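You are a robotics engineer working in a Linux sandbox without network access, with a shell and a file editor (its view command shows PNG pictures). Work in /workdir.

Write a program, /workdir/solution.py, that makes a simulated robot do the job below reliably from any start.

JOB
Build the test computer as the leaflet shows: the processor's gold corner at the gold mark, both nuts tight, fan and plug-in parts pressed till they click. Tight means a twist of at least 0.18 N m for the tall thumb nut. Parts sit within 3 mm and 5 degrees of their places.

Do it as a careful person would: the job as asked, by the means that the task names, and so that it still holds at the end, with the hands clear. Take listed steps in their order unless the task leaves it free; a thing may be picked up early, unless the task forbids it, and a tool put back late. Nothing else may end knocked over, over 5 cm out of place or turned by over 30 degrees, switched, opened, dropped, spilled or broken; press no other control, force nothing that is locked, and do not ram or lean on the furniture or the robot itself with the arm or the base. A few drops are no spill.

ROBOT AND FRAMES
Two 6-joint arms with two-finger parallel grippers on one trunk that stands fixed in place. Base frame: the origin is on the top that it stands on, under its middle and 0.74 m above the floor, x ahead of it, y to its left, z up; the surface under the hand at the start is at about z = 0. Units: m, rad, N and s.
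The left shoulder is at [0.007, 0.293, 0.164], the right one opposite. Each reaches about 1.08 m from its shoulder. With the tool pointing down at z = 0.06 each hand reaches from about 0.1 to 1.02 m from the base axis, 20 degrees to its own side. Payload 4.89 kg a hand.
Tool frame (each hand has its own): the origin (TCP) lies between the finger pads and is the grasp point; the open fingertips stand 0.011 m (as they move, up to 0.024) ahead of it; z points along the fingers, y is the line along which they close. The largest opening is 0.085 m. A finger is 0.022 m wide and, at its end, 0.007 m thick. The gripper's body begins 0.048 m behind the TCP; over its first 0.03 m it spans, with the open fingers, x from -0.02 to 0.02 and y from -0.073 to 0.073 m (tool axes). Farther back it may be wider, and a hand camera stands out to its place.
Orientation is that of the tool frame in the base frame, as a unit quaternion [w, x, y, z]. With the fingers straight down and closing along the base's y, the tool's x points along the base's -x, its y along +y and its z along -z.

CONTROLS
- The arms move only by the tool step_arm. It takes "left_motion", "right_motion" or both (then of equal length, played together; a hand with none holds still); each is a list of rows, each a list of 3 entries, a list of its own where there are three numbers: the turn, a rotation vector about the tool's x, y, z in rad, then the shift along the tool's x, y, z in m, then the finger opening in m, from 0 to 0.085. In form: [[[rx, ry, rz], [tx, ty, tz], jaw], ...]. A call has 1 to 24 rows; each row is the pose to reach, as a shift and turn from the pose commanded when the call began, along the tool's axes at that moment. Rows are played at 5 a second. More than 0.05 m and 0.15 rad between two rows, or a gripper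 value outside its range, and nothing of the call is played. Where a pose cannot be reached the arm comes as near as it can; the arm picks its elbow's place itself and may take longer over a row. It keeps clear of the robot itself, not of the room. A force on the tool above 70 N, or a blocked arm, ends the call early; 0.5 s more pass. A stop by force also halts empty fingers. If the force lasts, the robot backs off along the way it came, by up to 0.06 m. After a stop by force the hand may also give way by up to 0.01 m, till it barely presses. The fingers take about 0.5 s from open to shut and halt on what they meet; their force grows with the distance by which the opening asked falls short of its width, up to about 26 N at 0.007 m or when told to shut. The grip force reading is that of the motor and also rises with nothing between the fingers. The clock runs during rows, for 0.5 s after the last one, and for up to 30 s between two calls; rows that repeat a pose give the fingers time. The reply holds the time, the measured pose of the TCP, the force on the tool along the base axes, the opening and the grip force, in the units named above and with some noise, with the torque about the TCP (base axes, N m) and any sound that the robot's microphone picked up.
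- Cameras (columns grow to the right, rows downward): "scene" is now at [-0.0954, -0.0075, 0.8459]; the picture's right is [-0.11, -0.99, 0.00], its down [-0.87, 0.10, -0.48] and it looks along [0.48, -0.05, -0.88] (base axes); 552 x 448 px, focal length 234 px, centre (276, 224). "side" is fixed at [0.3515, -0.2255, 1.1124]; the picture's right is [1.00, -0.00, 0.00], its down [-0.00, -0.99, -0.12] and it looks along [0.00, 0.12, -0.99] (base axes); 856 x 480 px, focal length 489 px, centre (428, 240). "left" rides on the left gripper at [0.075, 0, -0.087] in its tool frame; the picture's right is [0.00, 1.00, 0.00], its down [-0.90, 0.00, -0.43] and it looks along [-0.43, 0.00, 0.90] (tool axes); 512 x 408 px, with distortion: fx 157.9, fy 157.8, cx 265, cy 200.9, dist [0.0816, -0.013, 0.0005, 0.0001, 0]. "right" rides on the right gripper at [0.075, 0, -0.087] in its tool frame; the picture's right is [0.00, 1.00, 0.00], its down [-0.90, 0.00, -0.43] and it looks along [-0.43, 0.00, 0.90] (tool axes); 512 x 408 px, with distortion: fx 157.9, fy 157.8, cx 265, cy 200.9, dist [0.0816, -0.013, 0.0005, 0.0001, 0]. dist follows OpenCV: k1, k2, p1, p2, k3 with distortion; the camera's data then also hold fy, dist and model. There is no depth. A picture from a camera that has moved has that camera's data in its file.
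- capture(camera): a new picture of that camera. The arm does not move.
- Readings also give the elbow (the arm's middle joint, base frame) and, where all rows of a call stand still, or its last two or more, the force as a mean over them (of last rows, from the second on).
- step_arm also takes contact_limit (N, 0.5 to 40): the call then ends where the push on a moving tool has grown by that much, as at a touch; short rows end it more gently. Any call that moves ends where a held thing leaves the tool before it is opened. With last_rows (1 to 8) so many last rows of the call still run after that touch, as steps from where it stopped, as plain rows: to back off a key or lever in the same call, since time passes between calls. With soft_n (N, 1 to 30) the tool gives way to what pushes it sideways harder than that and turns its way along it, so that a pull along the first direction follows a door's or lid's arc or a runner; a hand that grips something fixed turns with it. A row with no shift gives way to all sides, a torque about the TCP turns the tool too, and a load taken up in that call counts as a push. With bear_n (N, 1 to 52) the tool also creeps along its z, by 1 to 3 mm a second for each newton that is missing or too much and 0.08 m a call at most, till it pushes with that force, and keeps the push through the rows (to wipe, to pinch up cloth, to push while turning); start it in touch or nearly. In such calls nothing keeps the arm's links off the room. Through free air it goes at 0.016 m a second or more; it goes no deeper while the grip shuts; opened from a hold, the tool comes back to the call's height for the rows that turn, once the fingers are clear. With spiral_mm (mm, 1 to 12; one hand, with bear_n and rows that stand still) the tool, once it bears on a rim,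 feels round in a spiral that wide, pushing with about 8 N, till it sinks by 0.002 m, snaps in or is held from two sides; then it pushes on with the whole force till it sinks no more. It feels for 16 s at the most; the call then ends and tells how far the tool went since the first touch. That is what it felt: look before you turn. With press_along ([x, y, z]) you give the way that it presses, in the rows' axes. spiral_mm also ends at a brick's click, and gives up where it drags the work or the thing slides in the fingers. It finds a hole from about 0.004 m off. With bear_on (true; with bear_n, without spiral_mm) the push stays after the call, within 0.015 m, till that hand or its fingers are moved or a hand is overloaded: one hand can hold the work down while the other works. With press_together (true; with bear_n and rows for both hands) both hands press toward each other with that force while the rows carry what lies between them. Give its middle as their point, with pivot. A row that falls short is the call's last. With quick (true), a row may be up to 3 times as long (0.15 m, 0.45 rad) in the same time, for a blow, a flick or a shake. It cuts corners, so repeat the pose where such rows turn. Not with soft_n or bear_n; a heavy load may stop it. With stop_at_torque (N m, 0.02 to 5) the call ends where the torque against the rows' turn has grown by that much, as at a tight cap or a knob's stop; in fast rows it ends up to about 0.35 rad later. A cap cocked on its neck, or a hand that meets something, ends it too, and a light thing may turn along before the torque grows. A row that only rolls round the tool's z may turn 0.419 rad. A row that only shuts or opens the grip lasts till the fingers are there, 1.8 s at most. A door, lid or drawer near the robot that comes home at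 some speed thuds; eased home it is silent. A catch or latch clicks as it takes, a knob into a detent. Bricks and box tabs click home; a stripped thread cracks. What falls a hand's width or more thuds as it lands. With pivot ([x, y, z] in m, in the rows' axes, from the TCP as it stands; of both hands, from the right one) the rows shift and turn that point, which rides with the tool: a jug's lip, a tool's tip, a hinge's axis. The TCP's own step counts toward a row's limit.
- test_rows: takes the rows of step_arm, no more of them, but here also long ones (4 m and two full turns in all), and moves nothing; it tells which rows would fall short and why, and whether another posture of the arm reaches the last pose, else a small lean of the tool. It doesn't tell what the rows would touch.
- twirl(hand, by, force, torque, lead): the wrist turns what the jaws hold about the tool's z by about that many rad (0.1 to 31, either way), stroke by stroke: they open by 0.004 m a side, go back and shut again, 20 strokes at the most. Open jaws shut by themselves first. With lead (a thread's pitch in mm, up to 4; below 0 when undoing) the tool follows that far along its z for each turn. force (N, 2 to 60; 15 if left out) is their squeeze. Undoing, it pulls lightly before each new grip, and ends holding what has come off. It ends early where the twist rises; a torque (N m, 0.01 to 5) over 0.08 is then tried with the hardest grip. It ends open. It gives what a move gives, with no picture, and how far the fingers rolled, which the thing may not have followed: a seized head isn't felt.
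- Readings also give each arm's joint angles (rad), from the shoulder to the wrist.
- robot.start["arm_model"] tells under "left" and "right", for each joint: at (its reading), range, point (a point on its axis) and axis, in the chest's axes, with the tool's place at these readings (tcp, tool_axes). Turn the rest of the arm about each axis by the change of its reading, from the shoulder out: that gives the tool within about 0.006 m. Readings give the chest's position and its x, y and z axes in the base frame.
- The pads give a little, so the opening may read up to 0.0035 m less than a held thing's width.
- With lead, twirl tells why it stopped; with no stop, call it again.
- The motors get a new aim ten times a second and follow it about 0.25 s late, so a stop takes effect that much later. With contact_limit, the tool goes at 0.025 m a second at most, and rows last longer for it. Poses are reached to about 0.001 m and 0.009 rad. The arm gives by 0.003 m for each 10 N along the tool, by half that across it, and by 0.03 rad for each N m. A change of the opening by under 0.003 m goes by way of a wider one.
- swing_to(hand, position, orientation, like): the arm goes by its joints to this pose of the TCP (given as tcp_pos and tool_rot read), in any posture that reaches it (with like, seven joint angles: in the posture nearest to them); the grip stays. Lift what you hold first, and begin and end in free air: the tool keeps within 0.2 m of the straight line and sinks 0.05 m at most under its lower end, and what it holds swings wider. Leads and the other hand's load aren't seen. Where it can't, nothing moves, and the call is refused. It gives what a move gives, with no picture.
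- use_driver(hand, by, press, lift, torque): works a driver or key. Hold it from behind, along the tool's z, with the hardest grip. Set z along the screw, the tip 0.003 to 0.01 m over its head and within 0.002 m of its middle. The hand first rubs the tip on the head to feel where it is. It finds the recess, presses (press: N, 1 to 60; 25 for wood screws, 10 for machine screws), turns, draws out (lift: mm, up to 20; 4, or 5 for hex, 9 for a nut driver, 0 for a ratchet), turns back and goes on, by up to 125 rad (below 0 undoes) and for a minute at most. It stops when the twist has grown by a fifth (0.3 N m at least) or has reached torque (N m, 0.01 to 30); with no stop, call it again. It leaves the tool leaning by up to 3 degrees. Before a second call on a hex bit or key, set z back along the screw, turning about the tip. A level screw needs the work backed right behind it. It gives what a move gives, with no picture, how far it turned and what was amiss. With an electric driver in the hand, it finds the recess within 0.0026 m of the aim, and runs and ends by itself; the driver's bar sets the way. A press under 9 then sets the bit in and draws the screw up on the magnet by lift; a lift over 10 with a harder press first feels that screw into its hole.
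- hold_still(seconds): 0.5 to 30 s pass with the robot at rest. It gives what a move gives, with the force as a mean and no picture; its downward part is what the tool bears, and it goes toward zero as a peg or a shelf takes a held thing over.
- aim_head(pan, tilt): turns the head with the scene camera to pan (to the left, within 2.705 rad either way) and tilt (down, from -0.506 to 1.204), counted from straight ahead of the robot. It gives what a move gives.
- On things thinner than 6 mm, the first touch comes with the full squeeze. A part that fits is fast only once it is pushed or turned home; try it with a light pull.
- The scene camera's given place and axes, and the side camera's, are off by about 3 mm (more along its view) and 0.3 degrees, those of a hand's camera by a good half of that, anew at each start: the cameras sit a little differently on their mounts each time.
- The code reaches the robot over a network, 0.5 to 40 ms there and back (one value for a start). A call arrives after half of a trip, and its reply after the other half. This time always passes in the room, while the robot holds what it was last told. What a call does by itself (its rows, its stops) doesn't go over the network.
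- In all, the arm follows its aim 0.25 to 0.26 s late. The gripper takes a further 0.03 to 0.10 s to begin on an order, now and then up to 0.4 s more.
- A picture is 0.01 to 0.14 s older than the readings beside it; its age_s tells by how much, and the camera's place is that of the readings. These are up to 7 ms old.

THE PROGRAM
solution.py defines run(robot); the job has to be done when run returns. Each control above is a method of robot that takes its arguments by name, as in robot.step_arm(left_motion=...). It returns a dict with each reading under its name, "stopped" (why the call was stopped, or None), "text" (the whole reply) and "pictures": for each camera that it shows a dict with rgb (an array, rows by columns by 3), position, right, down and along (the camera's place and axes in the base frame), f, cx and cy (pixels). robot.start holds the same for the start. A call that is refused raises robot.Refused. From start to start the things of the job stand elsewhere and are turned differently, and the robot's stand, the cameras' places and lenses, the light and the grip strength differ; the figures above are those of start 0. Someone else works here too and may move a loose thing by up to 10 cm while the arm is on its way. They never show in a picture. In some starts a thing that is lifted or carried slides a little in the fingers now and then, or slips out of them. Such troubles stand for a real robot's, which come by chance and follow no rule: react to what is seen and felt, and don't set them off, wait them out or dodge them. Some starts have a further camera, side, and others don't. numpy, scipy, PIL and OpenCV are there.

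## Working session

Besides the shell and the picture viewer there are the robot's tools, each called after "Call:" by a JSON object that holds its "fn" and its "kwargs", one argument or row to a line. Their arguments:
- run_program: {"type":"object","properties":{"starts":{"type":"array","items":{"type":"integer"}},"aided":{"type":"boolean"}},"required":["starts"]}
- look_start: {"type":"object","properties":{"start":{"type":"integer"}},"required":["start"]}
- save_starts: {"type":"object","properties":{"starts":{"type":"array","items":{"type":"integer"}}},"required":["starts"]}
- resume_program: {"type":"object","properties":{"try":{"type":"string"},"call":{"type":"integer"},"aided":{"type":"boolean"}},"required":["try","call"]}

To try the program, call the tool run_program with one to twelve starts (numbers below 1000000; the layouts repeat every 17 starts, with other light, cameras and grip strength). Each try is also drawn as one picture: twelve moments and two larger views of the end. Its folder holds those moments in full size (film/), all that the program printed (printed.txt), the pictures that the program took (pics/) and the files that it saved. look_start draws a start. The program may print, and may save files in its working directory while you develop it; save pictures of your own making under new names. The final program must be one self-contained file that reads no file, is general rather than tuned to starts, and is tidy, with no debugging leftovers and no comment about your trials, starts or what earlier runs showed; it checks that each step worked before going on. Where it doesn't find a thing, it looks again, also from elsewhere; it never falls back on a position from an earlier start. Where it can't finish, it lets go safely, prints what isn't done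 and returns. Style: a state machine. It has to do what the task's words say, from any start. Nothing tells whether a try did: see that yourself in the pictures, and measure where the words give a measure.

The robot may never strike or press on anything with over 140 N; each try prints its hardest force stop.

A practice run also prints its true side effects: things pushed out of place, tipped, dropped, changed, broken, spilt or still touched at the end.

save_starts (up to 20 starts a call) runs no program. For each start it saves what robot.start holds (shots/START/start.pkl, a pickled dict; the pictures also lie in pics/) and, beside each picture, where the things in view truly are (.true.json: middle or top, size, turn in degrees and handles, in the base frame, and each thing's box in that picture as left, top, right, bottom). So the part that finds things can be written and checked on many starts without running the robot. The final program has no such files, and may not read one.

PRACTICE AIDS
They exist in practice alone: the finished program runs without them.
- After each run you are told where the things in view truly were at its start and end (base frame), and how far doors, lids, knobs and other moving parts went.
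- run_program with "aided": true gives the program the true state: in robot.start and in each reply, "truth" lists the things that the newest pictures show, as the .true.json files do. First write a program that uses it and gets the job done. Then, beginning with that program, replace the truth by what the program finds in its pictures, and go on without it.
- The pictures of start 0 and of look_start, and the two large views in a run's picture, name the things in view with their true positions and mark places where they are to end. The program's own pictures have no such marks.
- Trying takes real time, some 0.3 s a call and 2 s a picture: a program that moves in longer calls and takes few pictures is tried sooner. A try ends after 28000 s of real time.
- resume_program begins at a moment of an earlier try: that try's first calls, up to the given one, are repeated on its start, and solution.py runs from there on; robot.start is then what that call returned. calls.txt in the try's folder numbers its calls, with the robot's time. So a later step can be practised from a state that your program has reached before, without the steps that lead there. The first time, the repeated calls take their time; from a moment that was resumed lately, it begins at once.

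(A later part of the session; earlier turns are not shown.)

Call:
{"fn": "run_program", "kwargs": {
  "starts": [0],
  "aided": true
}}

```text
start 0: the program ran to its end; ended at 492 s after 149 calls; force stops 0; side effects: none; picture: runs/004_start0/film.png
truly, at the start (base frame, m): salvaged processor middle [0.265, 0.105, 0.02], turned -90.0 degrees; copper block middle [0.265, 0.175, 0.022], turned -90.0 degrees; finned cooler middle [0.176, -0.074, 0.019], turned -108.0 degrees; backup battery middle [0.356, -0.438, 0.019], turned -13.0 degrees; tall thumb nut middle [0.386, 0.081, 0.027], turned -56.0 degrees; tall thumb nut middle [0.467, 0.146, 0.027], turned 148.0 degrees; cooling fan middle [0.367, 0.185, 0.021], turned -54.0 degrees; memory module middle [0.315, -0.314, 0.025], turned -90.0 degrees; memory module middle [0.315, -0.274, 0.025], turned -90.0 degrees; memory module middle [0.315, -0.354, 0.025], turned -90.0 degrees; memory module middle [0.315, -0.394, 0.025], turned -90.0 degrees; network card middle [0.573, -0.411, 0.006], turned 25.0 degrees; buzzer middle [0.182, 0.061, 0.008], turned 117.0 degrees; disk drive middle [0.45, 0.24, 0.058], turned -90.0 degrees; leaflet middle [0.65, -0.057, 0.133], turned -91.0 degrees; computer kitting board middle [0.375, -0.085, 0.016], turned -90.0 degrees
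truly, at the end (base frame, m): salvaged processor middle [0.365, -0.056, 0.028], turned -90.0 degrees; copper block middle [0.364, -0.056, 0.035], turned -90.0 degrees; finned cooler middle [0.145, -0.157, 0.019], turned -109.0 degrees; backup battery middle [0.356, -0.438, 0.019], turned -13.0 degrees; tall thumb nut middle [0.365, -0.009, 0.063], turned 34.0 degrees; tall thumb nut middle [0.365, -0.103, 0.063], turned -122.0 degrees; cooling fan middle [0.368, 0.185, 0.021], turned -53.0 degrees; memory module middle [0.315, -0.315, 0.025], turned -90.0 degrees; memory module middle [0.315, -0.275, 0.025], turned -90.0 degrees; memory module middle [0.315, -0.355, 0.025], turned -90.0 degrees; memory module middle [0.315, -0.395, 0.025], turned -90.0 degrees; network card middle [0.573, -0.411, 0.006], turned 25.0 degrees; buzzer middle [0.182, 0.061, 0.008], turned 117.0 degrees; disk drive middle [0.45, 0.24, 0.058], turned -90.0 degrees; computer test bed middle [0.33, -0.085, 0.031], turned -90.0 degrees; computer kitting board middle [0.375, -0.085, 0.016], turned -90.0 degrees
.2 -0.1] T [0.01 0.02 0.01] open 34.2 ['left_mean force: [0.13, -0.13, -0.14]', 'right_mean force: [0.03, -0.19, 0.12]']
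  #121 step_arm t 318.7 [466.5 145.9  60.8] F [0.2 0.2 1.1] T [-0.03  0.02 -0.01] open 25.7 ['left_mean force: [-0.13, 0.3, 0.32]', 'right_mean force: [0.15, 0.13, 0.21]']
gripped 25.7 [0.2 0.2 1.1] [-0.5  -0.1   0.23 -0.    0.    0.11]
nut hover [-0.1   0.1   0.43  0.24 -0.08  0.  ] [-0.9 -0.5  0. ]
  guarded None 12.027677460961868 [ 0.5 -0.4 -0.4]
  #131 step_arm t 330.6 [ 364.8 -103.9  108.8] F [ 0.4  0.1 -1. ] T [0.   0.04 0.02] open 25.7 ['left_mean force: [0.22, -0.06, -0.33]', 'right_mean force: [0.03, -0.09, -0.43]']
probe (cmd,z,Fz) 12.0/12.2/-1.0 11.0/10.5/0.1 10.0/9.5/0.0 9.0/9.5/0.1 8.0/8.1/-0.3 7.0/6.8/-1.5 6.0/5.7/-1.8 5.0/5.7/2.7 4.0/5.7/2.7 3.0/5.7/4.2 2.0/5.7/9.3[-2.0, 1.0]
  #142 twirl t 378.9 [ 365.  -103.3  100.6] F [-0.5 -0.2  0.2] T [-0.01  0.01  0.  ] open 38.7 ['left_mean force: [0.06, 0.03, 0.03]', 'right_mean force: [-0.07, -0.05, 0.11]', 'fingers rolled: 12.008', 'strokes: 5']
4.027677460961854 [  -0.43   -0.65 -146.82] [ 0.82  0.39  1.76  2.16  1.56 -0.17] None
  #143 twirl t 427.3 [ 364.9 -103.    98. ] F [-0.5 -0.5 -0.1] T [-0.01 -0.02  0.02] open 38.7 ['left_mean force: [-0.11, 0.03, 0.07]', 'right_mean force: [0.04, 0.06, 0.12]', 'fingers rolled: 12.008', 'strokes: 6']
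1.4276774609618599 [  -0.58   -1.16 -114.37] [0.81 0.39 1.77 2.18 1.56 0.39] None
  #144 twirl t 466.9 [ 364.9 -103.2   96.1] F [ 0.1 -0.2 -0.1] T [-0.02  0.    0.  ] open 38.6 ['left_mean force: [0.06, -0.18, 0.37]', 'right_mean force: [-0.15, 0.35, 0.09]', 'fingers rolled: 12.008', 'strokes: 5']
-0.4723225390381316 [-0.92  1.1  97.68] [ 0.81  0.39  1.78  2.18  1.56 -2.19] None
  #145 twirl t 488.2 [ 365.3 -103.5   95.6] F [ 0.  -0.5  0.1] T [-0.03 -0.02 -0.01] open 39.0 ['left_mean force: [0.04, -0.34, 0.25]', 'right_mean force: [0.02, -0.08, -0.28]', 'fingers rolled: 1.466', 'strokes: 3', 'stopped: the twist at the wrist rose to the torque asked for']
-0.9723225390381316 [  -0.11   -1.37 -139.54] [ 0.82  0.39  1.77  2.19  1.56 -0.05] the twist at the wrist rose to the torque asked for
  #146 step_arm t 489.1 [ 365.3 -103.5   95.5] F [-0.5 -0.4 -0.2] T [-0.01 -0.04 -0.02] open 39.0 ['left_mean force: [0.15, -0.31, 0.08]', 'right_mean force: [-0.01, 0.1, -0.14]']
  #147 step_arm t 490.2 [ 365.3 -103.5   95.5] F [-0.5 -0.2  0. ] T [-0.02  0.    0.  ] open 33.8 ['left_mean force: [-0.11, 0.18, 0.04]', 'right_mean force: [0.03, -0.2, 0.03]']
```

```bash
cd /workdir; ls -la . src runs; wc -l src/*.py *.py; cat runs/004*/printed.txt | cut -c1-400 | head -120
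```

```text
.:
total 112
drwxr-xr-x  8 agent agent  4096 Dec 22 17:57 .
drwxr-xr-x 22 root  root   4096 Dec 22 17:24 ..
-rw-r--r--  1 agent agent   278 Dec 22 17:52 MR.pkl
-rw-r--r--  1 agent agent  3289 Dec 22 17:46 ba.py
-rw-r--r--  1 agent agent  2051 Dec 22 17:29 base0.py
-rw-r--r--  1 agent agent   293 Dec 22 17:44 cal0.pkl
-rw-r--r--  1 agent agent  3445 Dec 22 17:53 dev.py
-rw-r--r--  1 agent agent  1303 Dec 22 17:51 m1.py
-rw-r--r--  1 agent agent  2702 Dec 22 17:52 m2.py
-rw-r--r--  1 agent agent  2769 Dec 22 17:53 m3.py
-rw-r--r--  1 agent agent   969 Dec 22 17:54 m4.py
drwxr-xr-x  2 agent agent  4096 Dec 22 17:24 pics
drwxr-xr-x  5 agent agent  4096 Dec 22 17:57 runs
drwxr-xr-x 19 agent agent  4096 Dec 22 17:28 shots
-rw-r--r--  1 agent agent 30420 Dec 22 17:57 solution.py
drwxr-xr-x  2 agent agent  4096 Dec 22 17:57 src
drwxr-xr-x  3 agent agent  4096 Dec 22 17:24 start0
-rw-r--r--  1 agent agent  3893 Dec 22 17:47 tools.py
drwxr-xr-x  2 agent agent  4096 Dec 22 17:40 v
-rw-r--r--  1 agent agent  1656 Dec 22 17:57 xp1.py
-rw-r--r--  1 agent agent  1961 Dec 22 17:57 xp_common.py

runs:
total 20
drwxr-xr-x 5 agent agent 4096 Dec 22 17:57 .
drwxr-xr-x 8 agent agent 4096 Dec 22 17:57 ..
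drwxr-xr-x 4 agent agent 4096 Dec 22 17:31 002_start0
drwxr-xr-x 4 agent agent 4096 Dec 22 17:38 003_start0
drwxr-xr-x 4 agent agent 4096 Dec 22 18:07 004_start0

src:
total 40
drwxr-xr-x 2 agent agent 4096 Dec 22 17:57 .
drwxr-xr-x 8 agent agent 4096 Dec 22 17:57 ..
-rw-r--r-- 1 agent agent 6054 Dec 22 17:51 a_geometry.py
-rw-r--r-- 1 agent agent 7306 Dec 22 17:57 b_shape.py
-rw-r--r-- 1 agent agent 7364 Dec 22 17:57 c_view.py
-rw-r--r-- 1 agent agent 6079 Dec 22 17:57 g_hand.py
  173 src/a_geometry.py
  136 src/b_shape.py
  135 src/c_view.py
  133 src/g_hand.py
   50 ba.py
   34 base0.py
   60 dev.py
   17 m1.py
   40 m2.py
   32 m3.py
   15 m4.py
  631 solution.py
   71 tools.py
   22 xp1.py
   32 xp_common.py
 1581 total
  #9 step_arm t 12.0 [264.5 104.6  39.6] F [ 1.1 -0.2  0.4] T [ 0.   -0.02  0.  ] open 37.5 ['left_mean force: [0.08, 0.02, 0.15]', 'right_mean force: [0.26, 0.17, 0.01]']
gripped 37.5 [ 1.1 -0.2  0.4] [-0.5  -0.4   0.15  0.    0.    0.  ]
cpu hover [-0.6   0.2   0.25  0.    0.    0.  ] [ 0.1  0.6 -0.1]
  guarded None 1.7474531410767682 [ 0.  -0.6  0.5]
probe (cmd,z,Fz) 1.7/1.7/-0.4 0.7/0.6/0.6 -0.3/0.6/1.9 -1.3/0.1/5.1 -2.3/0.1/4.7 -3.3/-0.1/7.3[-2.0, 1.0]
  #26 step_arm t 30.7 [364.9 -56.9  47.4] F [ 0.6 -0.2  0.2] T [-0.02 -0.01  0.  ] open 43.8 ['left_mean force: [0.01, 0.09, 0.22]', 'right_mean force: [0.03, 0.37, -0.13]']
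  #35 step_arm t 41.6 [264.8 174.7  41.3] F [-0.5 -0.9 -0.2] T [0.02 0.   0.02] open 37.4 ['left_mean force: [-0.46, -0.22, 0.33]', 'right_mean force: [0.1, 0.05, -0.25]']
gripped 37.400000000000006 [-0.5 -0.9 -0.2] [-0.2  -0.3  -0.65  0.    0.    0.  ]
cu hover [-0.2   0.    0.05  0.    0.    0.  ] [ 0.4 -0.8  0.2]
  guarded None 1.447453141076764 [ 0.8 -0.6 -0.7]
probe (cmd,z,Fz) 1.4/1.5/-0.9 0.4/0.2/-1.5 -0.6/-0.8/0.5 -1.6/-0.8/0.5 -2.6/-0.8/5.3[-2.0, -0.0] -3.6/-0.9/7.0[-2.0, -1.0]
  #52 step_arm t 60.5 [364.7 -56.6  53.3] F [-0.2  0.1 -1.2] T [-0.04 -0.02  0.01] open 44.0 ['left_mean force: [0.08, 0.27, 0.02]', 'right_mean force: [-0.18, -0.13, -0.14]']
  #61 step_arm t 71.9 [176.7 -73.7  33. ] F [0.1 1.4 0.6] T [-0.01  0.02  0.01] open 0.0 ['left_mean force: [0.15, 0.07, 0.25]', 'right_mean force: [0.13, 0.16, 0.09]']
gripped 0.0 [0.1 1.4 0.6] [ 0.7   0.2  -0.09  0.14  0.39 -0.02]
cooler hover [ 0.1   0.7  -0.39  0.08 -0.24 -0.16] [ 0.3  0.6 -0.2]
  guarded None 1.907486654805922 [-1.  -0.7  0. ]
probe (cmd,z,Fz) 1.9/2.1/-0.5 0.9/0.6/0.6 -0.1/-0.4/0.0 -1.1/-1.4/0.4 -2.1/-2.3/0.6 -3.1/-3.4/-0.3
  #78 step_arm t 92.1 [364.8 -57.   68.6] F [-0.4  0.4 -0.8] T [-0.04  0.01 -0.03] open 55.5 ['left_mean force: [-0.12, 0.04, 0.12]', 'right_mean force: [0.05, 0.15, -0.07]']
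  #87 step_arm t 103.5 [386.   81.2  61.6] F [-0.5 -0.5 -0.5] T [0.01 0.   0.  ] open 25.7 ['left_mean force: [0.0, -0.33, 0.14]', 'right_mean force: [0.17, 0.0, 0.06]']
gripped 25.7 [-0.5 -0.5 -0.5] [ 0.    0.1   1.03  0.34 -0.46  0.46]
nut hover [ 0.3  -0.1  -0.17 -0.08  0.08 -0.08] [-0.4 -0.7  0. ]
  guarded None 12.027677460961868 [-1.   0.2 -0.4]
  #97 step_arm t 115.5 [365.  -10.2 108.7] F [-0.1  0.4 -0.2] T [0.03 0.   0.  ] open 25.7 ['left_mean force: [0.09, 0.26, -0.41]', 'right_mean force: [-0.16, 0.06, -0.03]']
probe (cmd,z,Fz) 12.0/12.1/-0.2 11.0/10.6/0.1 10.0/9.8/-0.1 9.0/8.8/-0.8 8.0/7.5/-0.8 7.0/6.6/-1.2 6.0/6.6/0.2 5.0/6.6/2.2 4.0/6.6/5.3[-1.0, 2.0] 3.0/6.5/8.2[-3.0, 2.0]
  #107 twirl t 163.4 [364.8 -10.   99.3] F [-0.3  0.  -0.6] T [-0.01 -0.01 -0.01] open 39.0 ['left_mean force: [0.02, 0.15, 0.01]', 'right_mean force: [0.03, 0.15, 0.06]', 'fingers rolled: 12.008', 'strokes: 5']
2.727677460961857 [   0.22    0.22 -147.39] [ 0.7   0.23  1.99  2.22  1.57 -0.3 ] None
  #108 twirl t 210.8 [364.3  -9.6  97.9] F [-0.8  0.7  0.5] T [ 0.   -0.01  0.02] open 37.8 ['left_mean force: [0.08, -0.08, 0.18]', 'right_mean force: [-0.14, -0.18, -0.21]', 'fingers rolled: 12.008', 'strokes: 6']
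1.3276774609618656 [   0.29    0.1  -115.54] [0.7  0.23 1.99 2.23 1.58 0.26] None
  #109 twirl t 250.5 [364.6  -8.4  96.4] F [ 0.7  0.  -0.3] T [-0.01  0.   -0.04] open 37.8 ['left_mean force: [0.09, -0.17, 0.05]', 'right_mean force: [-0.07, 0.15, -0.03]', 'fingers rolled: 12.008', 'strokes: 5']
-0.17232253903813444 [-0.37 -0.37 97.22] [ 0.7   0.23  2.    2.23  1.58 -2.32] None
  #110 twirl t 305.8 [364.5  -9.5  95.6] F [-0.2  0.4  0.6] T [ 0.    0.02 -0.01] open 38.7 ['left_mean force: [-0.05, 0.0, -0.18]', 'right_mean force: [-0.19, 0.08, 0.06]', 'fingers rolled: 4.608', 'strokes: 7', 'stopped: the twist at the wrist rose to the torque asked for']
-0.9723225390381316 [ -0.41  -0.24 -15.69] [0.69 0.23 2.   2.24 1.57 1.99] the twist at the wrist rose to the torque asked for
  #111 step_arm t 306.7 [364.5  -9.5  95.6] F [-0.2 -0.5  0.2] T [ 0.    0.01 -0.02] open 38.7 ['left_mean force: [-0.16, 0.15, 0.08]', 'right_mean force: [-0.16, 0.26, 0.03]']
  #112 step_arm t 307.9 [364.5  -9.5  95.5] F [-0.2 -0.2 -0.1] T [0.01 0.02 0.01] open 34.2 ['left_mean force: [0.13, -0.13, -0.14]', 'right_mean force: [0.03, -0.19, 0.12]']
  #121 step_arm t 318.7 [466.5 145.9  60.8] F [0.2 0.2 1.1] T [-0.03  0.02 -0.01] open 25.7 ['left_mean force: [-0.13, 0.3, 0.32]', 'right_mean force: [0.15, 0.13, 0.21]']
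gripped 25.7 [0.2 0.2 1.1] [-0.5  -0.1   0.23 -0.    0.    0.11]
nut hover [-0.1   0.1   0.43  0.24 -0.08  0.  ] [-0.9 -0.5  0. ]
  guarded None 12.027677460961868 [ 0.5 -0.4 -0.4]
  #131 step_arm t 330.6 [ 364.8 -103.9  108.8] F [ 0.4  0.1 -1. ] T [0.   0.04 0.02] open 25.7 ['left_mean force: [0.22, -0.06, -0.33]', 'right_mean force: [0.03, -0.09, -0.43]']
probe (cmd,z,Fz) 12.0/12.2/-1.0 11.0/10.5/0.1 10.0/9.5/0.0 9.0/9.5/0.1 8.0/8.1/-0.3 7.0/6.8/-1.5 6.0/5.7/-1.8 5.0/5.7/2.7 4.0/5.7/2.7 3.0/5.7/4.2 2.0/5.7/9.3[-2.0, 1.0]
  #142 twirl t 378.9 [ 365.  -103.3  100.6] F [-0.5 -0.2  0.2] T [-0.01  0.01  0.  ] open 38.7 ['left_mean force: [0.06, 0.03, 0.03]', 'right_mean force: [-0.07, -0.05, 0.11]', 'fingers rolled: 12.008', 'strokes: 5']
4.027677460961854 [  -0.43   -0.65 -146.82] [ 0.82  0.39  1.76  2.16  1.56 -0.17] None
  #143 twirl t 427.3 [ 364.9 -103.    98. ] F [-0.5 -0.5 -0.1] T [-0.01 -0.02  0.02] open 38.7 ['left_mean force: [-0.11, 0.03, 0.07]', 'right_mean force: [0.04, 0.06, 0.12]', 'fingers rolled: 12.008', 'strokes: 6']
1.4276774609618599 [  -0.58   -1.16 -114.37] [0.81 0.39 1.77 2.18 1.56 0.39] None
  #144 twirl t 466.9 [ 364.9 -103.2   96.1] F [ 0.1 -0.2 -0.1] T [-0.02  0.    0.  ] open 38.6 ['left_mean force: [0.06, -0.18, 0.37]', 'right_mean force: [-0.15, 0.35, 0.09]', 'fingers rolled: 12.008', 'strokes: 5']
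-0.4723225390381316 [-0.92  1.1  97.68] [ 0.81  0.39  1.78  2.18  1.56 -2.19] None
  #145 twirl t 488.2 [ 365.3 -103.5   95.6] F [ 0.  -0.5  0.1] T [-0.03 -0.02 -0.01] open 39.0 ['left_mean force: [0.04, -0.34, 0.25]', 'right_mean force: [0.02, -0.08, -0.28]', 'fingers rolled: 1.466', 'strokes: 3', 'stopped: the twist at the wrist rose to the torque asked for']
-0.9723225390381316 [  -0.11   -1.37 -139.54] [ 0.82  0.39  1.77  2.19  1.56 -0.05] the twist at the wrist rose to the torque asked for
  #146 step_arm t 489.1 [ 365.3 -103.5   95.5] F [-0.5 -0.4 -0.2] T [-0.01 -0.04 -0.02] open 39.0 ['left_mean force: [0.15, -0.31, 0.08]', 'right_mean force: [-0.01, 0.1, -0.14]']
  #147 step_arm t 490.2 [ 365.3 -103.5   95.5] F [-0.5 -0.2  0. ] T [-0.02  0.    0.  ] open 33.8 ['left_mean force: [-0.11, 0.18, 0.04]', 'right_mean force: [0.03, -0.2, 0.03]']
```

```bash
cd /workdir; cat src/a_geometry.py src/b_shape.py
```

```text
import itertools

import cv2
import numpy as np
from scipy import ndimage
from scipy.spatial.transform import Rotation

# ----------------------------------------------------------------------------
# Poses and solids
# ----------------------------------------------------------------------------

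X, Y, Z = np.eye(3)
SAME = np.eye(4)


def frame(rot=None, at=(0, 0, 0)):
    pose = np.eye(4)
    if rot is not None:
        pose[:3, :3] = rot
    pose[:3, 3] = at
    return pose


def shift(x, y, z):
    return frame(None, (x, y, z))


def turn(axis, degrees):
    return frame(cv2.Rodrigues(np.radians(degrees) * np.asarray(axis, float))[0])


def twist(six):
    """The pose for a shift (mm) and a rotation vector (degrees)."""
    return frame(cv2.Rodrigues(np.radians(six[3:6]))[0], six[:3])


def untwist(pose):
    return np.r_[pose[:3, 3], Rotation.from_matrix(pose[:3, :3]).as_rotvec(degrees=True)]


def inverse(pose):
    return frame(pose[:3, :3].T, -pose[:3, :3].T @ pose[:3, 3])


def carry(pose, points):
    return np.asarray(points, float) @ pose[:3, :3].T + pose[:3, 3]


def raised(pose, height):
    return shift(0, 0, height) @ pose


def nudged(pose, six):
    """The pose shifted, and turned about its own origin, along the base axes."""
    step = twist(np.asarray(six, float))
    return frame(step[:3, :3] @ pose[:3, :3], pose[:3, 3] + step[:3, 3])


def difference(pose, other):
    """The six numbers by which other must be nudged to become pose."""
    return untwist(frame(pose[:3, :3] @ other[:3, :3].T, pose[:3, 3] - other[:3, 3]))


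def apart(pose, other):
    """Distance (mm) and angle (degrees) between two poses."""
    six = difference(pose, other)
    return norm(six[:3]), norm(six[3:])


def norm(vectors):
    return np.linalg.norm(vectors, axis=-1)


def unit(vectors):
    vectors = np.asarray(vectors, float)
    return vectors / np.maximum(norm(vectors), 1e-9)[..., None]


def axes_from(z_axis, y_hint):
    x_axis = unit(np.cross(y_hint, z_axis))
    return np.column_stack([x_axis, np.cross(unit(z_axis), x_axis), unit(z_axis)])


def spread(low, high, step):
    """Evenly spaced cell middles from low to high."""
    count = max(1, int(round((high - low) / step)))
    return low + (np.arange(count) + 0.5) * (high - low) / count


class Boxes:
    """Oriented boxes, for clearance and line-of-sight tests."""

    def __init__(self, poses=(), halves=()):
        self.poses = np.asarray(poses, float).reshape(-1, 4, 4)
        self.halves = np.asarray(halves, float).reshape(-1, 3)

    def __add__(self, other):
        return Boxes(np.concatenate([self.poses, other.poses]), np.concatenate([self.halves, other.halves]))

    def __len__(self):
        return len(self.halves)

    def __getitem__(self, which):
        return Boxes(self.poses[which], self.halves[which])

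    def at(self, pose):
        return Boxes(pose @ self.poses, self.halves)

    def grown(self, margin):
        return Boxes(self.poses, self.halves + margin)

    def bounds(self):
        reach = np.einsum("nij,nj->ni", abs(self.poses[:, :3, :3]), self.halves)
        return self.poses[:, :3, 3] - reach, self.poses[:, :3, 3] + reach

    def near(self, point, radius):
        return self[self.distances(np.array([point], float))[0] < radius]

    def local(self, points):
        return np.einsum("pni,nij->pnj", points[:, None] - self.poses[:, :3, 3], self.poses[:, :3, :3], optimize=True)

    def distances(self, points):
        """Signed distance of each point to each box."""
        outside = abs(self.local(points)) - self.halves
        return norm(np.maximum(outside, 0)) + np.minimum(outside.max(-1), 0)

    def crossed(self, points, eye):
        """For each point and box: does the box cut the line from the point to the eye?"""
        start = self.local(points)
        way = self.local(np.array([eye])) - start
        way[abs(way) < 1e-9] = 1e-9
        first, second = (-self.halves - start) / way, (self.halves - start) / way
        enter, leave = np.minimum(first, second).max(-1), np.maximum(first, second).min(-1)
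        return (enter < leave) & (leave > 0) & (enter < 1)

    def gap(self, other, far=30.0):
        """A lower bound of the clearance between two sets of boxes; negative where they overlap."""
        (low, high), (other_low, other_high) = self.bounds(), other.bounds()
        rough = np.maximum(low[:, None] - other_high, other_low - high[:, None]).max(-1, initial=-1e9)
        mine, theirs = np.nonzero(rough < far)
        if not len(mine):
            return far
        one, two = self.poses[mine, :3, :3].transpose(0, 2, 1), other.poses[theirs, :3, :3].transpose(0, 2, 1)
        skew = np.cross(one[:, :, None], two[:, None]).reshape(-1, 9, 3)
        axes = np.concatenate([one, two, np.where(norm(skew)[..., None] > 1e-3, unit(skew), Z)], 1)
        between = self.poses[mine, :3, 3] - other.poses[theirs, :3, 3]
        gaps = (abs(axes @ between[..., None]) - abs(axes @ one.transpose(0, 2, 1)) @ self.halves[mine, :, None]
                - abs(axes @ two.transpose(0, 2, 1)) @ other.halves[theirs, :, None])
        return min(far, np.maximum(gaps.max((1, 2)), rough[mine, theirs]).min())


def block(xs, ys, zs):
    """One box between the given limits."""
    limits = np.array([xs, ys, zs], float)
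    return Boxes(frame(None, limits.mean(1)), abs(limits[:, 1] - limits[:, 0]) / 2)


def beam(start, end, half_x, half_y, extra=0.0, y_hint=None):
    """One box from start to end, longer by extra at both ends."""
    start, end = np.asarray(start, float), np.asarray(end, float)
    if y_hint is None:
        y_hint = np.eye(3)[np.argmin(abs(end - start))]
    return Boxes(frame(axes_from(end - start, y_hint), (start + end) / 2), (half_x, half_y, norm(end - start) / 2 + extra))


def rod(start, end, radius):
    """Boxes that fill a cylinder."""
    one = beam(start, end, radius * 0.97, radius * 0.42)
    return Boxes([one.poses[0] @ turn(Z, angle) for angle in (0, 45, 90, 135)], [one.halves[0]] * 4)


def total(many):
    return sum(many, Boxes())


class Shape:
    """The model of a thing: solids, with points along their edges and on their coloured faces."""

    def __init__(self, step=2.0, face_step=4.0):
        self.step, self.face_step = step, face_step
        self.boxes = Boxes()
        self.edges = np.zeros((0, 15))  # point, tangent, two face normals, round side?, solid, weight
        self.faces = np.zeros((0, 9))   # point, normal, area, colour, solid

    def _edge(self, start, end, one, two, weight, rounded=False):
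        start, end = np.asarray(start, float), np.asarray(end, float)
        if weight:
            length = norm(end - start)
            points = start + spread(0, 1, self.step / length)[:, None] * (end - start)
            rest = np.r_[unit(end - start), one, two, rounded, len(self.boxes) - 1, weight * length / len(points)]
            self.edges = np.vstack([self.edges, np.c_[points, np.tile(rest, (len(points), 1))]])

    def _face(self, points, normals, area, colour):
        if colour is not None:
            rest = np.tile([area / len(points), colour, len(self.boxes) - 1], (len(points), 1))
            self.faces = np.vstack([self.faces, np.c_[points, np.broadcast_to(normals, points.shape), rest]])

    def box(self, xs, ys, zs, colour=None, weight=1.0):
        self.boxes += block(xs, ys, zs)
        middle, half = self.boxes.poses[-1, :3, 3], self.boxes.halves[-1]
        for k in range(3):
            along, one, two = np.eye(3)[[k, k - 1, k - 2]]
            for a, b in itertools.product((-1, 1), repeat=2):
                base = middle + half * (a * one + b * two)
                self._edge(base - half * along, base + half * along, a * one, b * two, weight)
            grid = np.array([a * one + b * two for a in spread(-half[k - 1], half[k - 1], self.face_step)
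                             for b in spread(-half[k - 2], half[k - 2], self.face_step)])
            for side in (-1, 1):
                self._face(middle + side * half * along + grid, side * along, 4 * half[k - 1] * half[k - 2], colour)
        return self

    def cylinder(self, x, y, radius, zs, colour=None, weight=1.0):
        self.boxes += block((x - 0.9 * radius, x + 0.9 * radius), (y - 0.9 * radius, y + 0.9 * radius), zs)
        angles = spread(0, 2 * np.pi, 2 * np.pi / (32 if radius > 4 else 16))
        outward = np.c_[np.cos(angles), np.sin(angles), 0 * angles]
        for one, two in zip(outward, np.roll(outward, 1, 0)):
            foot = (x, y, 0) + radius * unit(one + two)
            self._edge(foot + zs[0] * Z, foot + zs[1] * Z, one, two, weight, rounded=True)
        angles = spread(0, 2 * np.pi, min(self.face_step / radius, 1.0))
        outward = np.c_[np.cos(angles), np.sin(angles), 0 * angles]
        heights = spread(*zs, self.face_step)
        self._face(np.vstack([(x, y, z) + radius * outward for z in heights]), np.tile(outward, (len(heights), 1)),
                   2 * np.pi * radius * (zs[1] - zs[0]), colour)
        for z, side in zip(zs, (-1, 1)):
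            self.ring(x, y, z, radius, side, weight, rim=True)
            self.disc(x, y, z, radius, side, colour)
        return self

    def ring(self, x, y, z, radius, side=1, weight=1.0, rim=False):
        """A circle on a face that looks along side * z."""
        for angle in spread(0, 2 * np.pi, min(self.step / radius, 0.6)):
            outward = np.array([np.cos(angle), np.sin(angle), 0])
            point, half = (x, y, z) + radius * outward, np.cross(Z, outward) * min(self.step, 0.6 * radius) / 2
            self._edge(point - half, point + half, side * Z, outward if rim else side * Z, weight)
        return self

    def disc(self, x, y, z, radius, side, colour):
        """A round patch of colour, which covers what was there."""
        if colour is not None:
            self.faces = self.faces[(norm(self.faces[:, :2] - (x, y)) > radius) | (abs(self.faces[:, 2] - z) > 0.01)
                                    | (self.faces[:, 5] * side < 0.9)]
            count = max(1, int(np.pi * (radius / self.face_step) ** 2))
            angles, radii = 2.4 * np.arange(count), radius * np.sqrt((np.arange(count) + 0.3) / (count + 0.5))
            self._face(np.c_[x + radii * np.cos(angles), y + radii * np.sin(angles), np.full(count, z)],
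                       side * Z, np.pi * radius ** 2, colour)
        return self

    def outline(self, xs, ys, z, weight=1.0):
        """A rectangle drawn on a face that looks up."""
        corners = [(xs[0], ys[0], z), (xs[1], ys[0], z), (xs[1], ys[1], z), (xs[0], ys[1], z)]
        for start, end in zip(corners, corners[1:] + corners[:1]):
            self._edge(start, end, Z, Z, weight)
        return self

    def _unhidden(self, points, solids, eye):
        crossed = self.boxes.crossed(points + 0.05 * unit(eye - points), eye)
        return ~(crossed & (np.arange(len(self.boxes)) != solids[:, None])).any(1)

    def edges_from(self, eye):
        """The edge points that can be seen from eye (in the shape's frame)."""
        sight = unit(eye - self.edges[:, :3])
        one, two = (sight * self.edges[:, 6:9]).sum(1), (sight * self.edges[:, 9:12]).sum(1)
        edges = self.edges[np.where(self.edges[:, 12] > 0, one * two < 0, np.maximum(one, two) > 0.03)]
        return edges[self._unhidden(edges[:, :3], edges[:, 13], eye)]

    def faces_from(self, eye):
        """The face points that can be seen from eye, with the area that they show."""
        facing = (unit(eye - self.faces[:, :3]) * self.faces[:, 3:6]).sum(1)
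        faces = self.faces[facing > 0.05]
        faces[:, 6] *= facing[facing > 0.05]
        return faces[self._unhidden(faces[:, :3], faces[:, 8], eye)]


# ----------------------------------------------------------------------------
# The hand
# ----------------------------------------------------------------------------

WIDE = 85.0
DOWN = turn(Y, 180)
MOUNT = shift(75, 0, -87) @ turn(Y, -25.52) @ turn(Z, 90)
PALM = (block((-12, 12), (-22, 22), (-70, -48)) + block((-19, 19), (-40, 40), (-100, -66))
        + rod((0, 0, -150), (0, 0, -97), 39) + block((-59, -33), (-18, 18), (-119, -83)))
CAMERA_BODY = (block((-21, 21), (-16, 16), (-26, 3)).at(MOUNT) + beam((30, 0, -135), (80, 0, -105), 7, 8, y_hint=Y))


def tip_depth(opening):
    """How far the fingertips stand ahead of the TCP."""
    return np.sqrt(57.5 ** 2 - (37 - (WIDE - opening) / 2) ** 2) - 33


def fingers(opening):
    """The pads and their backs."""
    tip, half = tip_depth(opening), opening / 2
    one = block((-11, 11), (half, half + 7.5), (tip - 38, tip)) + block((-8, 8), (half + 7, half + 13), (tip - 40, tip - 7))
    return one + one.at(turn(Z, 180))


def knuckles(opening):
    tip, half = tip_depth(opening), opening / 2
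    swing = np.arcsin(37 / 57.5) - np.arcsin((37 - (WIDE - opening) / 2) / 57.5)
    elbow = np.array([0, 30.6 + 31.8 * np.cos(swing - 0.13), -83.5 + 31.8 * np.sin(swing - 0.13)])
    inner, outer = np.array([0, half + 7.7, tip - 44.5]), np.array([0, half + 25.7, tip - 51])
    one = (beam((0, 13.2, -77.5), inner, 6, 17.5, -3, X) + beam(elbow, outer, 6, 13.5, 5, X)
           + beam(inner, outer, 7.5, 10, 6, X) + beam((0, 30.6, -83.5), elbow, 7, 13.5, 6, X))
    return one + one.at(turn(Z, 180))


def hand_boxes(opening):
    return fingers(opening) + knuckles(opening) + PALM + CAMERA_BODY
```

```bash
cd /workdir; cat src/c_view.py src/g_hand.py
```

```text
# ----------------------------------------------------------------------------
# Pictures
# ----------------------------------------------------------------------------

class View:
    """A picture together with the place it was taken from."""

    def __init__(self, picture, pose, opening=None):
        self.rgb = picture["rgb"].astype(np.float32)
        self.height, self.width = self.rgb.shape[:2]
        self.focal = np.array([picture["f"], picture.get("fy", picture["f"])])
        self.centre = np.array([picture["cx"], picture["cy"]]) - PIXEL_ORIGIN
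        self.dist = np.asarray(picture.get("dist", np.zeros(5)), float)
        self.pose = pose
        self.free = np.zeros(self.rgb.shape[:2], np.uint8)
        self.free[3:-3, 3:-3] = 1
        self.fingers = Boxes()
        self.opening = opening

    def mask_hand(self, tool):
        """Mask out the hand that carries the camera; its pads may stand behind a thing as well as before it."""
        self.fingers = fingers(self.opening).grown(1.0).at(tool)
        self.mask((knuckles(self.opening) + PALM[:6]).grown(1.0).at(tool))

    def mask(self, boxes):
        cube = np.array([p for p in itertools.product(np.linspace(-1, 1, 7), repeat=3) if max(map(abs, p)) == 1])
        for pose, half in zip(boxes.poses, boxes.halves):
            local = carry(inverse(self.pose) @ pose, cube * half)
            local = local[local[:, 2] > 5]
            if len(local) > 2:
                cv2.fillConvexPoly(self.free, cv2.convexHull(self.pixels(local).round().astype(np.int32)), 0)

    @property
    def eye(self):
        return self.pose[:3, 3]

    def pixels(self, local):
        """Pixels of points given in the camera's frame."""
        flat = local[..., :2] / np.maximum(local[..., 2:], 1e-3)
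        x, y = flat[..., 0], flat[..., 1]
        k1, k2, p1, p2, _ = self.dist
        square = np.minimum(x * x + y * y, 4.5)
        scale = 1 + square * (k1 + k2 * square)
        bent = np.stack([x * scale + p2 * square, y * scale + p1 * square], -1)
        bent += 2 * flat * np.clip(p2 * x + p1 * y, -0.01, 0.01)[..., None]
        return np.clip(bent * self.focal + self.centre, -5000, 5000)

    def project(self, points):
        return self.pixels(carry(inverse(self.pose), points))

    def rays(self, pixels):
        matrix = np.array([[self.focal[0], 0, self.centre[0]], [0, self.focal[1], self.centre[1]], [0, 0, 1]])
        flat = cv2.undistortPointsIter(np.asarray(pixels, float).reshape(-1, 1, 2), matrix, self.dist, None, None,
                                       (cv2.TERM_CRITERIA_COUNT, 25, 0)).reshape(-1, 2)
        return np.c_[flat, np.ones(len(flat))] @ self.pose[:3, :3].T

    def sample(self, image, pixels, how=cv2.INTER_LINEAR):
        flat = pixels.reshape(-1, 2).astype(np.float32)
        padded = np.vstack([flat, np.zeros((1024 - len(flat) % 1024, 2), np.float32)]).reshape(-1, 1024, 2)
        values = cv2.remap(image, padded, None, how)
        return values.reshape((-1,) + image.shape[2:])[:len(flat)].reshape(pixels.shape[:-1] + image.shape[2:])

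    def sees(self, points, screens=None):
        """Which points lie in the picture with nothing known in front of them."""
        seen = self.sample(self.free, self.project(points), cv2.INTER_NEAREST) > 0
        screens = self.fingers if screens is None else self.fingers + screens
        if len(screens) and seen.any():
            front = points[seen] + 0.5 * unit(self.eye - points[seen])
            seen[seen] = ~screens.crossed(front, self.eye).any(1)
        return seen

    def edge_offsets(self, pixels, normals, reach):
        """Along each normal: how far off the likeliest edge lies (pixels), and how clear it is (0 to 1)."""
        steps = np.arange(-np.ceil(reach) - 1, np.ceil(reach) + 1.1, 0.5)
        line = pixels[:, None] + steps[:, None] * normals[:, None]
        sideways = normals[:, None, ::-1] * (0.8, -0.8)
        profile = sum(self.sample(self.rgb, line + k * sideways, cv2.INTER_CUBIC) for k in (-1, 0, 1)) / 3
        slope = norm(profile[:, 2:] - profile[:, :-2])
        before, middle, after = slope[:, :-2], slope[:, 1:-1], slope[:, 2:]
        contrast = middle / (profile[:, 2:-2].mean(-1) + 40)
        clarity = np.where((middle >= before) & (middle > after), contrast ** 2 / (contrast ** 2 + 0.1 ** 2), 0)
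        places = steps[2:-2] + 0.25 * (after - before) / np.maximum(2 * middle - before - after, 1e-6)
        best = np.argmax(clarity * np.exp(-0.5 * (np.clip(places / reach, -9, 9)) ** 2), 1)
        rows = np.arange(len(best))
        return np.clip(places[rows, best], -reach - 1, reach + 1), clarity[rows, best]


PIXEL_ORIGIN = 0.0


def match_edges(view, shape, pose, reach, screens=None):
    """Pair the visible edge points of a shape with edges in the picture."""
    edges = shape.edges_from(carry(inverse(pose), view.eye))
    edges = edges[view.sees(carry(pose, edges[:, :3]), screens)]
    pixels = view.project(carry(pose, edges[:, :3]))
    along = view.project(carry(pose, edges[:, :3] + edges[:, 3:6])) - pixels
    normals = unit(along)[:, ::-1] * (1, -1)
    offsets, clarity = view.edge_offsets(pixels, normals, reach)
    return edges[:, :3], pixels + offsets[:, None] * normals, normals, edges[:, 14] * norm(along), clarity, offsets


def adjust(sightings, local_pose, start, slack, reaches, screens=None, extra=None):
    """Find the numbers for which the shapes' edges lie on the pictures' edges.

    sightings: pairs of a view and a shape; local_pose(numbers, view, shape): the shape in the camera's frame;
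    slack: how far each number is expected to lie from zero; extra(numbers): further residuals.
    Returns the numbers, the share of the edges that agree, and the numbers' standard deviations.
    """
    numbers, slack = np.array(start, float), np.asarray(slack, float)
    for reach in reaches:
        matches = [(view, shape, match_edges(view, shape, view.pose @ local_pose(numbers, view, shape), reach, screens))
                   for view, shape in sightings]
        length, clarity = (np.concatenate([match[k] for _, _, match in matches]) for k in (3, 4))

        def misfit(values):
            return np.concatenate([((view.pixels(carry(local_pose(values, view, shape), points)) - found) * normals).sum(1)
                                   for view, shape, (points, found, normals, *_) in matches])

        def prior(values):
            return np.r_[values / slack, extra(values) if extra else []]

        steps = numbers + 0.02 * np.eye(len(numbers))
        errors, priors = misfit(numbers), prior(numbers)
        slopes = np.array([misfit(step) - errors for step in steps]).T / 0.02
        prior_slopes = np.array([prior(step) - priors for step in steps]).T / 0.02
        change = np.zeros(len(numbers))
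        for width in (reach, 0.5 * reach, 0.35 * reach, 0.35 * reach):
            weights = length * clarity / (1 + ((errors + slopes @ change) / width) ** 2) ** 2
            normal = slopes.T @ (slopes * weights[:, None]) + prior_slopes.T @ prior_slopes
            change = -np.linalg.solve(normal, slopes.T @ (errors * weights) + prior_slopes.T @ priors)
        numbers += change
    agreement = (length * clarity * np.exp(-0.5 * ((errors + slopes @ change) / 0.7) ** 2)).sum() / (length.sum() + 1e-6)
    return numbers, agreement, np.sqrt(np.diag(np.linalg.inv(normal)))


# ----------------------------------------------------------------------------
# The robot
# ----------------------------------------------------------------------------

class Arm:
    """The kinematics of one arm."""

    def __init__(self, model, chest):
        moving = [k for k, axis in enumerate(model["axis"]) if any(axis)]
        self.moving = moving
        self.rest = np.array(model["at"])[moving]
        self.limits = np.array(model["range"])[moving]
        self.points = carry(chest, 1000 * np.array(model["point"])[moving])
        self.axes = unit(np.array(model["axis"])[moving] @ chest[:3, :3].T)
        tool_axes = Rotation.from_matrix(np.array(model["tool_axes"]).T).as_matrix()
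        self.tool = chest @ frame(tool_axes, 1000 * np.array(model["tcp"]))

    def forward(self, joints):
        """The tool's pose, and each joint's point and axis."""
        pose, points, axes = SAME, [], []
        for angle, point, axis in zip(joints - self.rest, self.points, self.axes):
            points.append(pose[:3, :3] @ point + pose[:3, 3])
            axes.append(pose[:3, :3] @ axis)
            rot = cv2.Rodrigues(angle * axis)[0]
            pose = pose @ frame(rot, point - rot @ point)
        return pose @ self.tool, np.array(points), np.array(axes)

    def solve(self, goal, joints):
        """The joints for a pose, in the posture of the given ones; None if it is out of easy reach."""
        for _ in range(25):
            tool, points, axes = self.forward(joints)
            error = np.r_[(goal[:3, 3] - tool[:3, 3]) / 300, cv2.Rodrigues(goal[:3, :3] @ tool[:3, :3].T)[0].ravel()]
            if norm(error) < 2e-3:
                inside = (joints > self.limits[:, 0] + 0.06).all() and (joints < self.limits[:, 1] - 0.06).all()
                return joints if inside and joints[2] > 0.35 and np.sin(joints[4]) > 0.3 else None
            slopes = np.c_[np.cross(axes, tool[:3, 3] - points) / 300, axes].T
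            step = np.linalg.solve(slopes.T @ slopes + 1e-4 * np.eye(len(joints)), slopes.T @ error)
            joints = joints + step * min(1, 0.5 / abs(step).max())
        return None


class Hand:
    """One arm with its gripper and camera."""

    def __init__(self, rig, side, start):
        self.rig, self.side = rig, side
        self.sign = 1 if side == "left" else -1
        chest = frame(np.array(start["chest axes"]).T, 1000 * np.array(start["chest position"]))
        self.arm = Arm(start["arm_model"][side], chest)
        self.read(start)
        self.aim, self.jaw = self.tool, min(self.opening, WIDE)
        self.mount = MOUNT
        self.camera_biases = []

    def read(self, reply):
        w, x, y, z = reply[self.side + "_tool_rot"]
        self.tool = frame(Rotation.from_quat([x, y, z, w]).as_matrix(), 1000 * np.array(reply[self.side + "_tcp_pos"]))
        self.opening = 1000 * reply[self.side + "_opening"]
        self.force = np.array(reply[self.side + "_force"])
        self.torque = np.array(reply[self.side + "_torque"])
        self.joints = np.array(reply[self.side + "_joint angles"])[self.arm.moving]

    def rows(self, poses):
        steps = [untwist(inverse(self.aim) @ pose) for pose in poses]
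        return [[np.radians(step[3:]).tolist(), (step[:3] / 1000).tolist(), self.jaw / 1000] for step in steps]

    def play(self, poses, **options):
        """Pass through the poses, one a row. Returns why the arm stopped, or None."""
        for first in range(0, len(poses), 24):
            some = poses[first:first + 24]
            reply = self.rig.call("step_arm", **{self.side + "_motion": self.rows(some)}, **options)
            self.aim = some[-1]
            if reply["stopped"]:
                self.aim = self.tool
                return reply["stopped"]
        return None

    def move(self, goal, step=45.0, wait=0, **options):
        """Go straight to a pose."""
        return self.play(straight(self.aim, goal, step) + [goal] * wait, **options)

    def settle(self, goal):
        """Go to a nearby pose exactly: the joints stick a little, so creep up and make good what is missing."""
        self.move(goal, step=2.0, wait=1)
        for _ in range(3):
            error = difference(goal, self.tool)
            if norm(error[:3]) < 0.3 and norm(error[3:]) < 0.3:
                break
            self.move(nudged(self.aim, 0.7 * error), wait=1)

    def set_jaw(self, opening):
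        self.jaw = float(np.clip(opening, 0, WIDE))
        self.play([self.aim] * 2)

    def look(self):
        picture = self.rig.robot.capture(camera=self.side)["pictures"][self.side]
        # The picture's own pose is the steadier reading, but has a constant offset from the tool's.
        stated = picture_pose(picture) @ inverse(MOUNT)
        self.camera_biases.append(difference(self.tool, stated))
        tool = nudged(stated, np.median(self.camera_biases, 0))
        view = View(picture, tool @ self.mount, self.opening)
        view.tool = tool
        view.mask_hand(tool)
        return view


def picture_pose(picture):
    axes = np.column_stack([picture["right"], picture["down"], picture["along"]])
    return frame(Rotation.from_matrix(axes).as_matrix(), 1000 * np.asarray(picture["position"]))


def straight(start, goal, step=45.0, spin=0.0):
    """Rows from start to goal; spin is the part of the turn that is made about the vertical."""
    six = difference(nudged(goal, (0, 0, 0, 0, 0, -spin)), start)
    count = int(max(1, np.ceil(norm(six[:3]) / step - 1e-6), np.ceil((norm(six[3:]) + abs(spin)) / 8.3)))
    return [nudged(nudged(start, six * k / count), (0, 0, 0, 0, 0, spin * k / count)) for k in range(1, count + 1)]


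class Rig:
    """The robot with its two hands."""

    def __init__(self, robot):
        self.robot = robot
        self.left, self.right = self.hands = [Hand(self, side, robot.start) for side in ("left", "right")]
        self.heard = []

    def call(self, control, **arguments):
        reply = getattr(self.robot, control)(**arguments)
        for hand in self.hands:
            hand.read(reply)
        return reply
```

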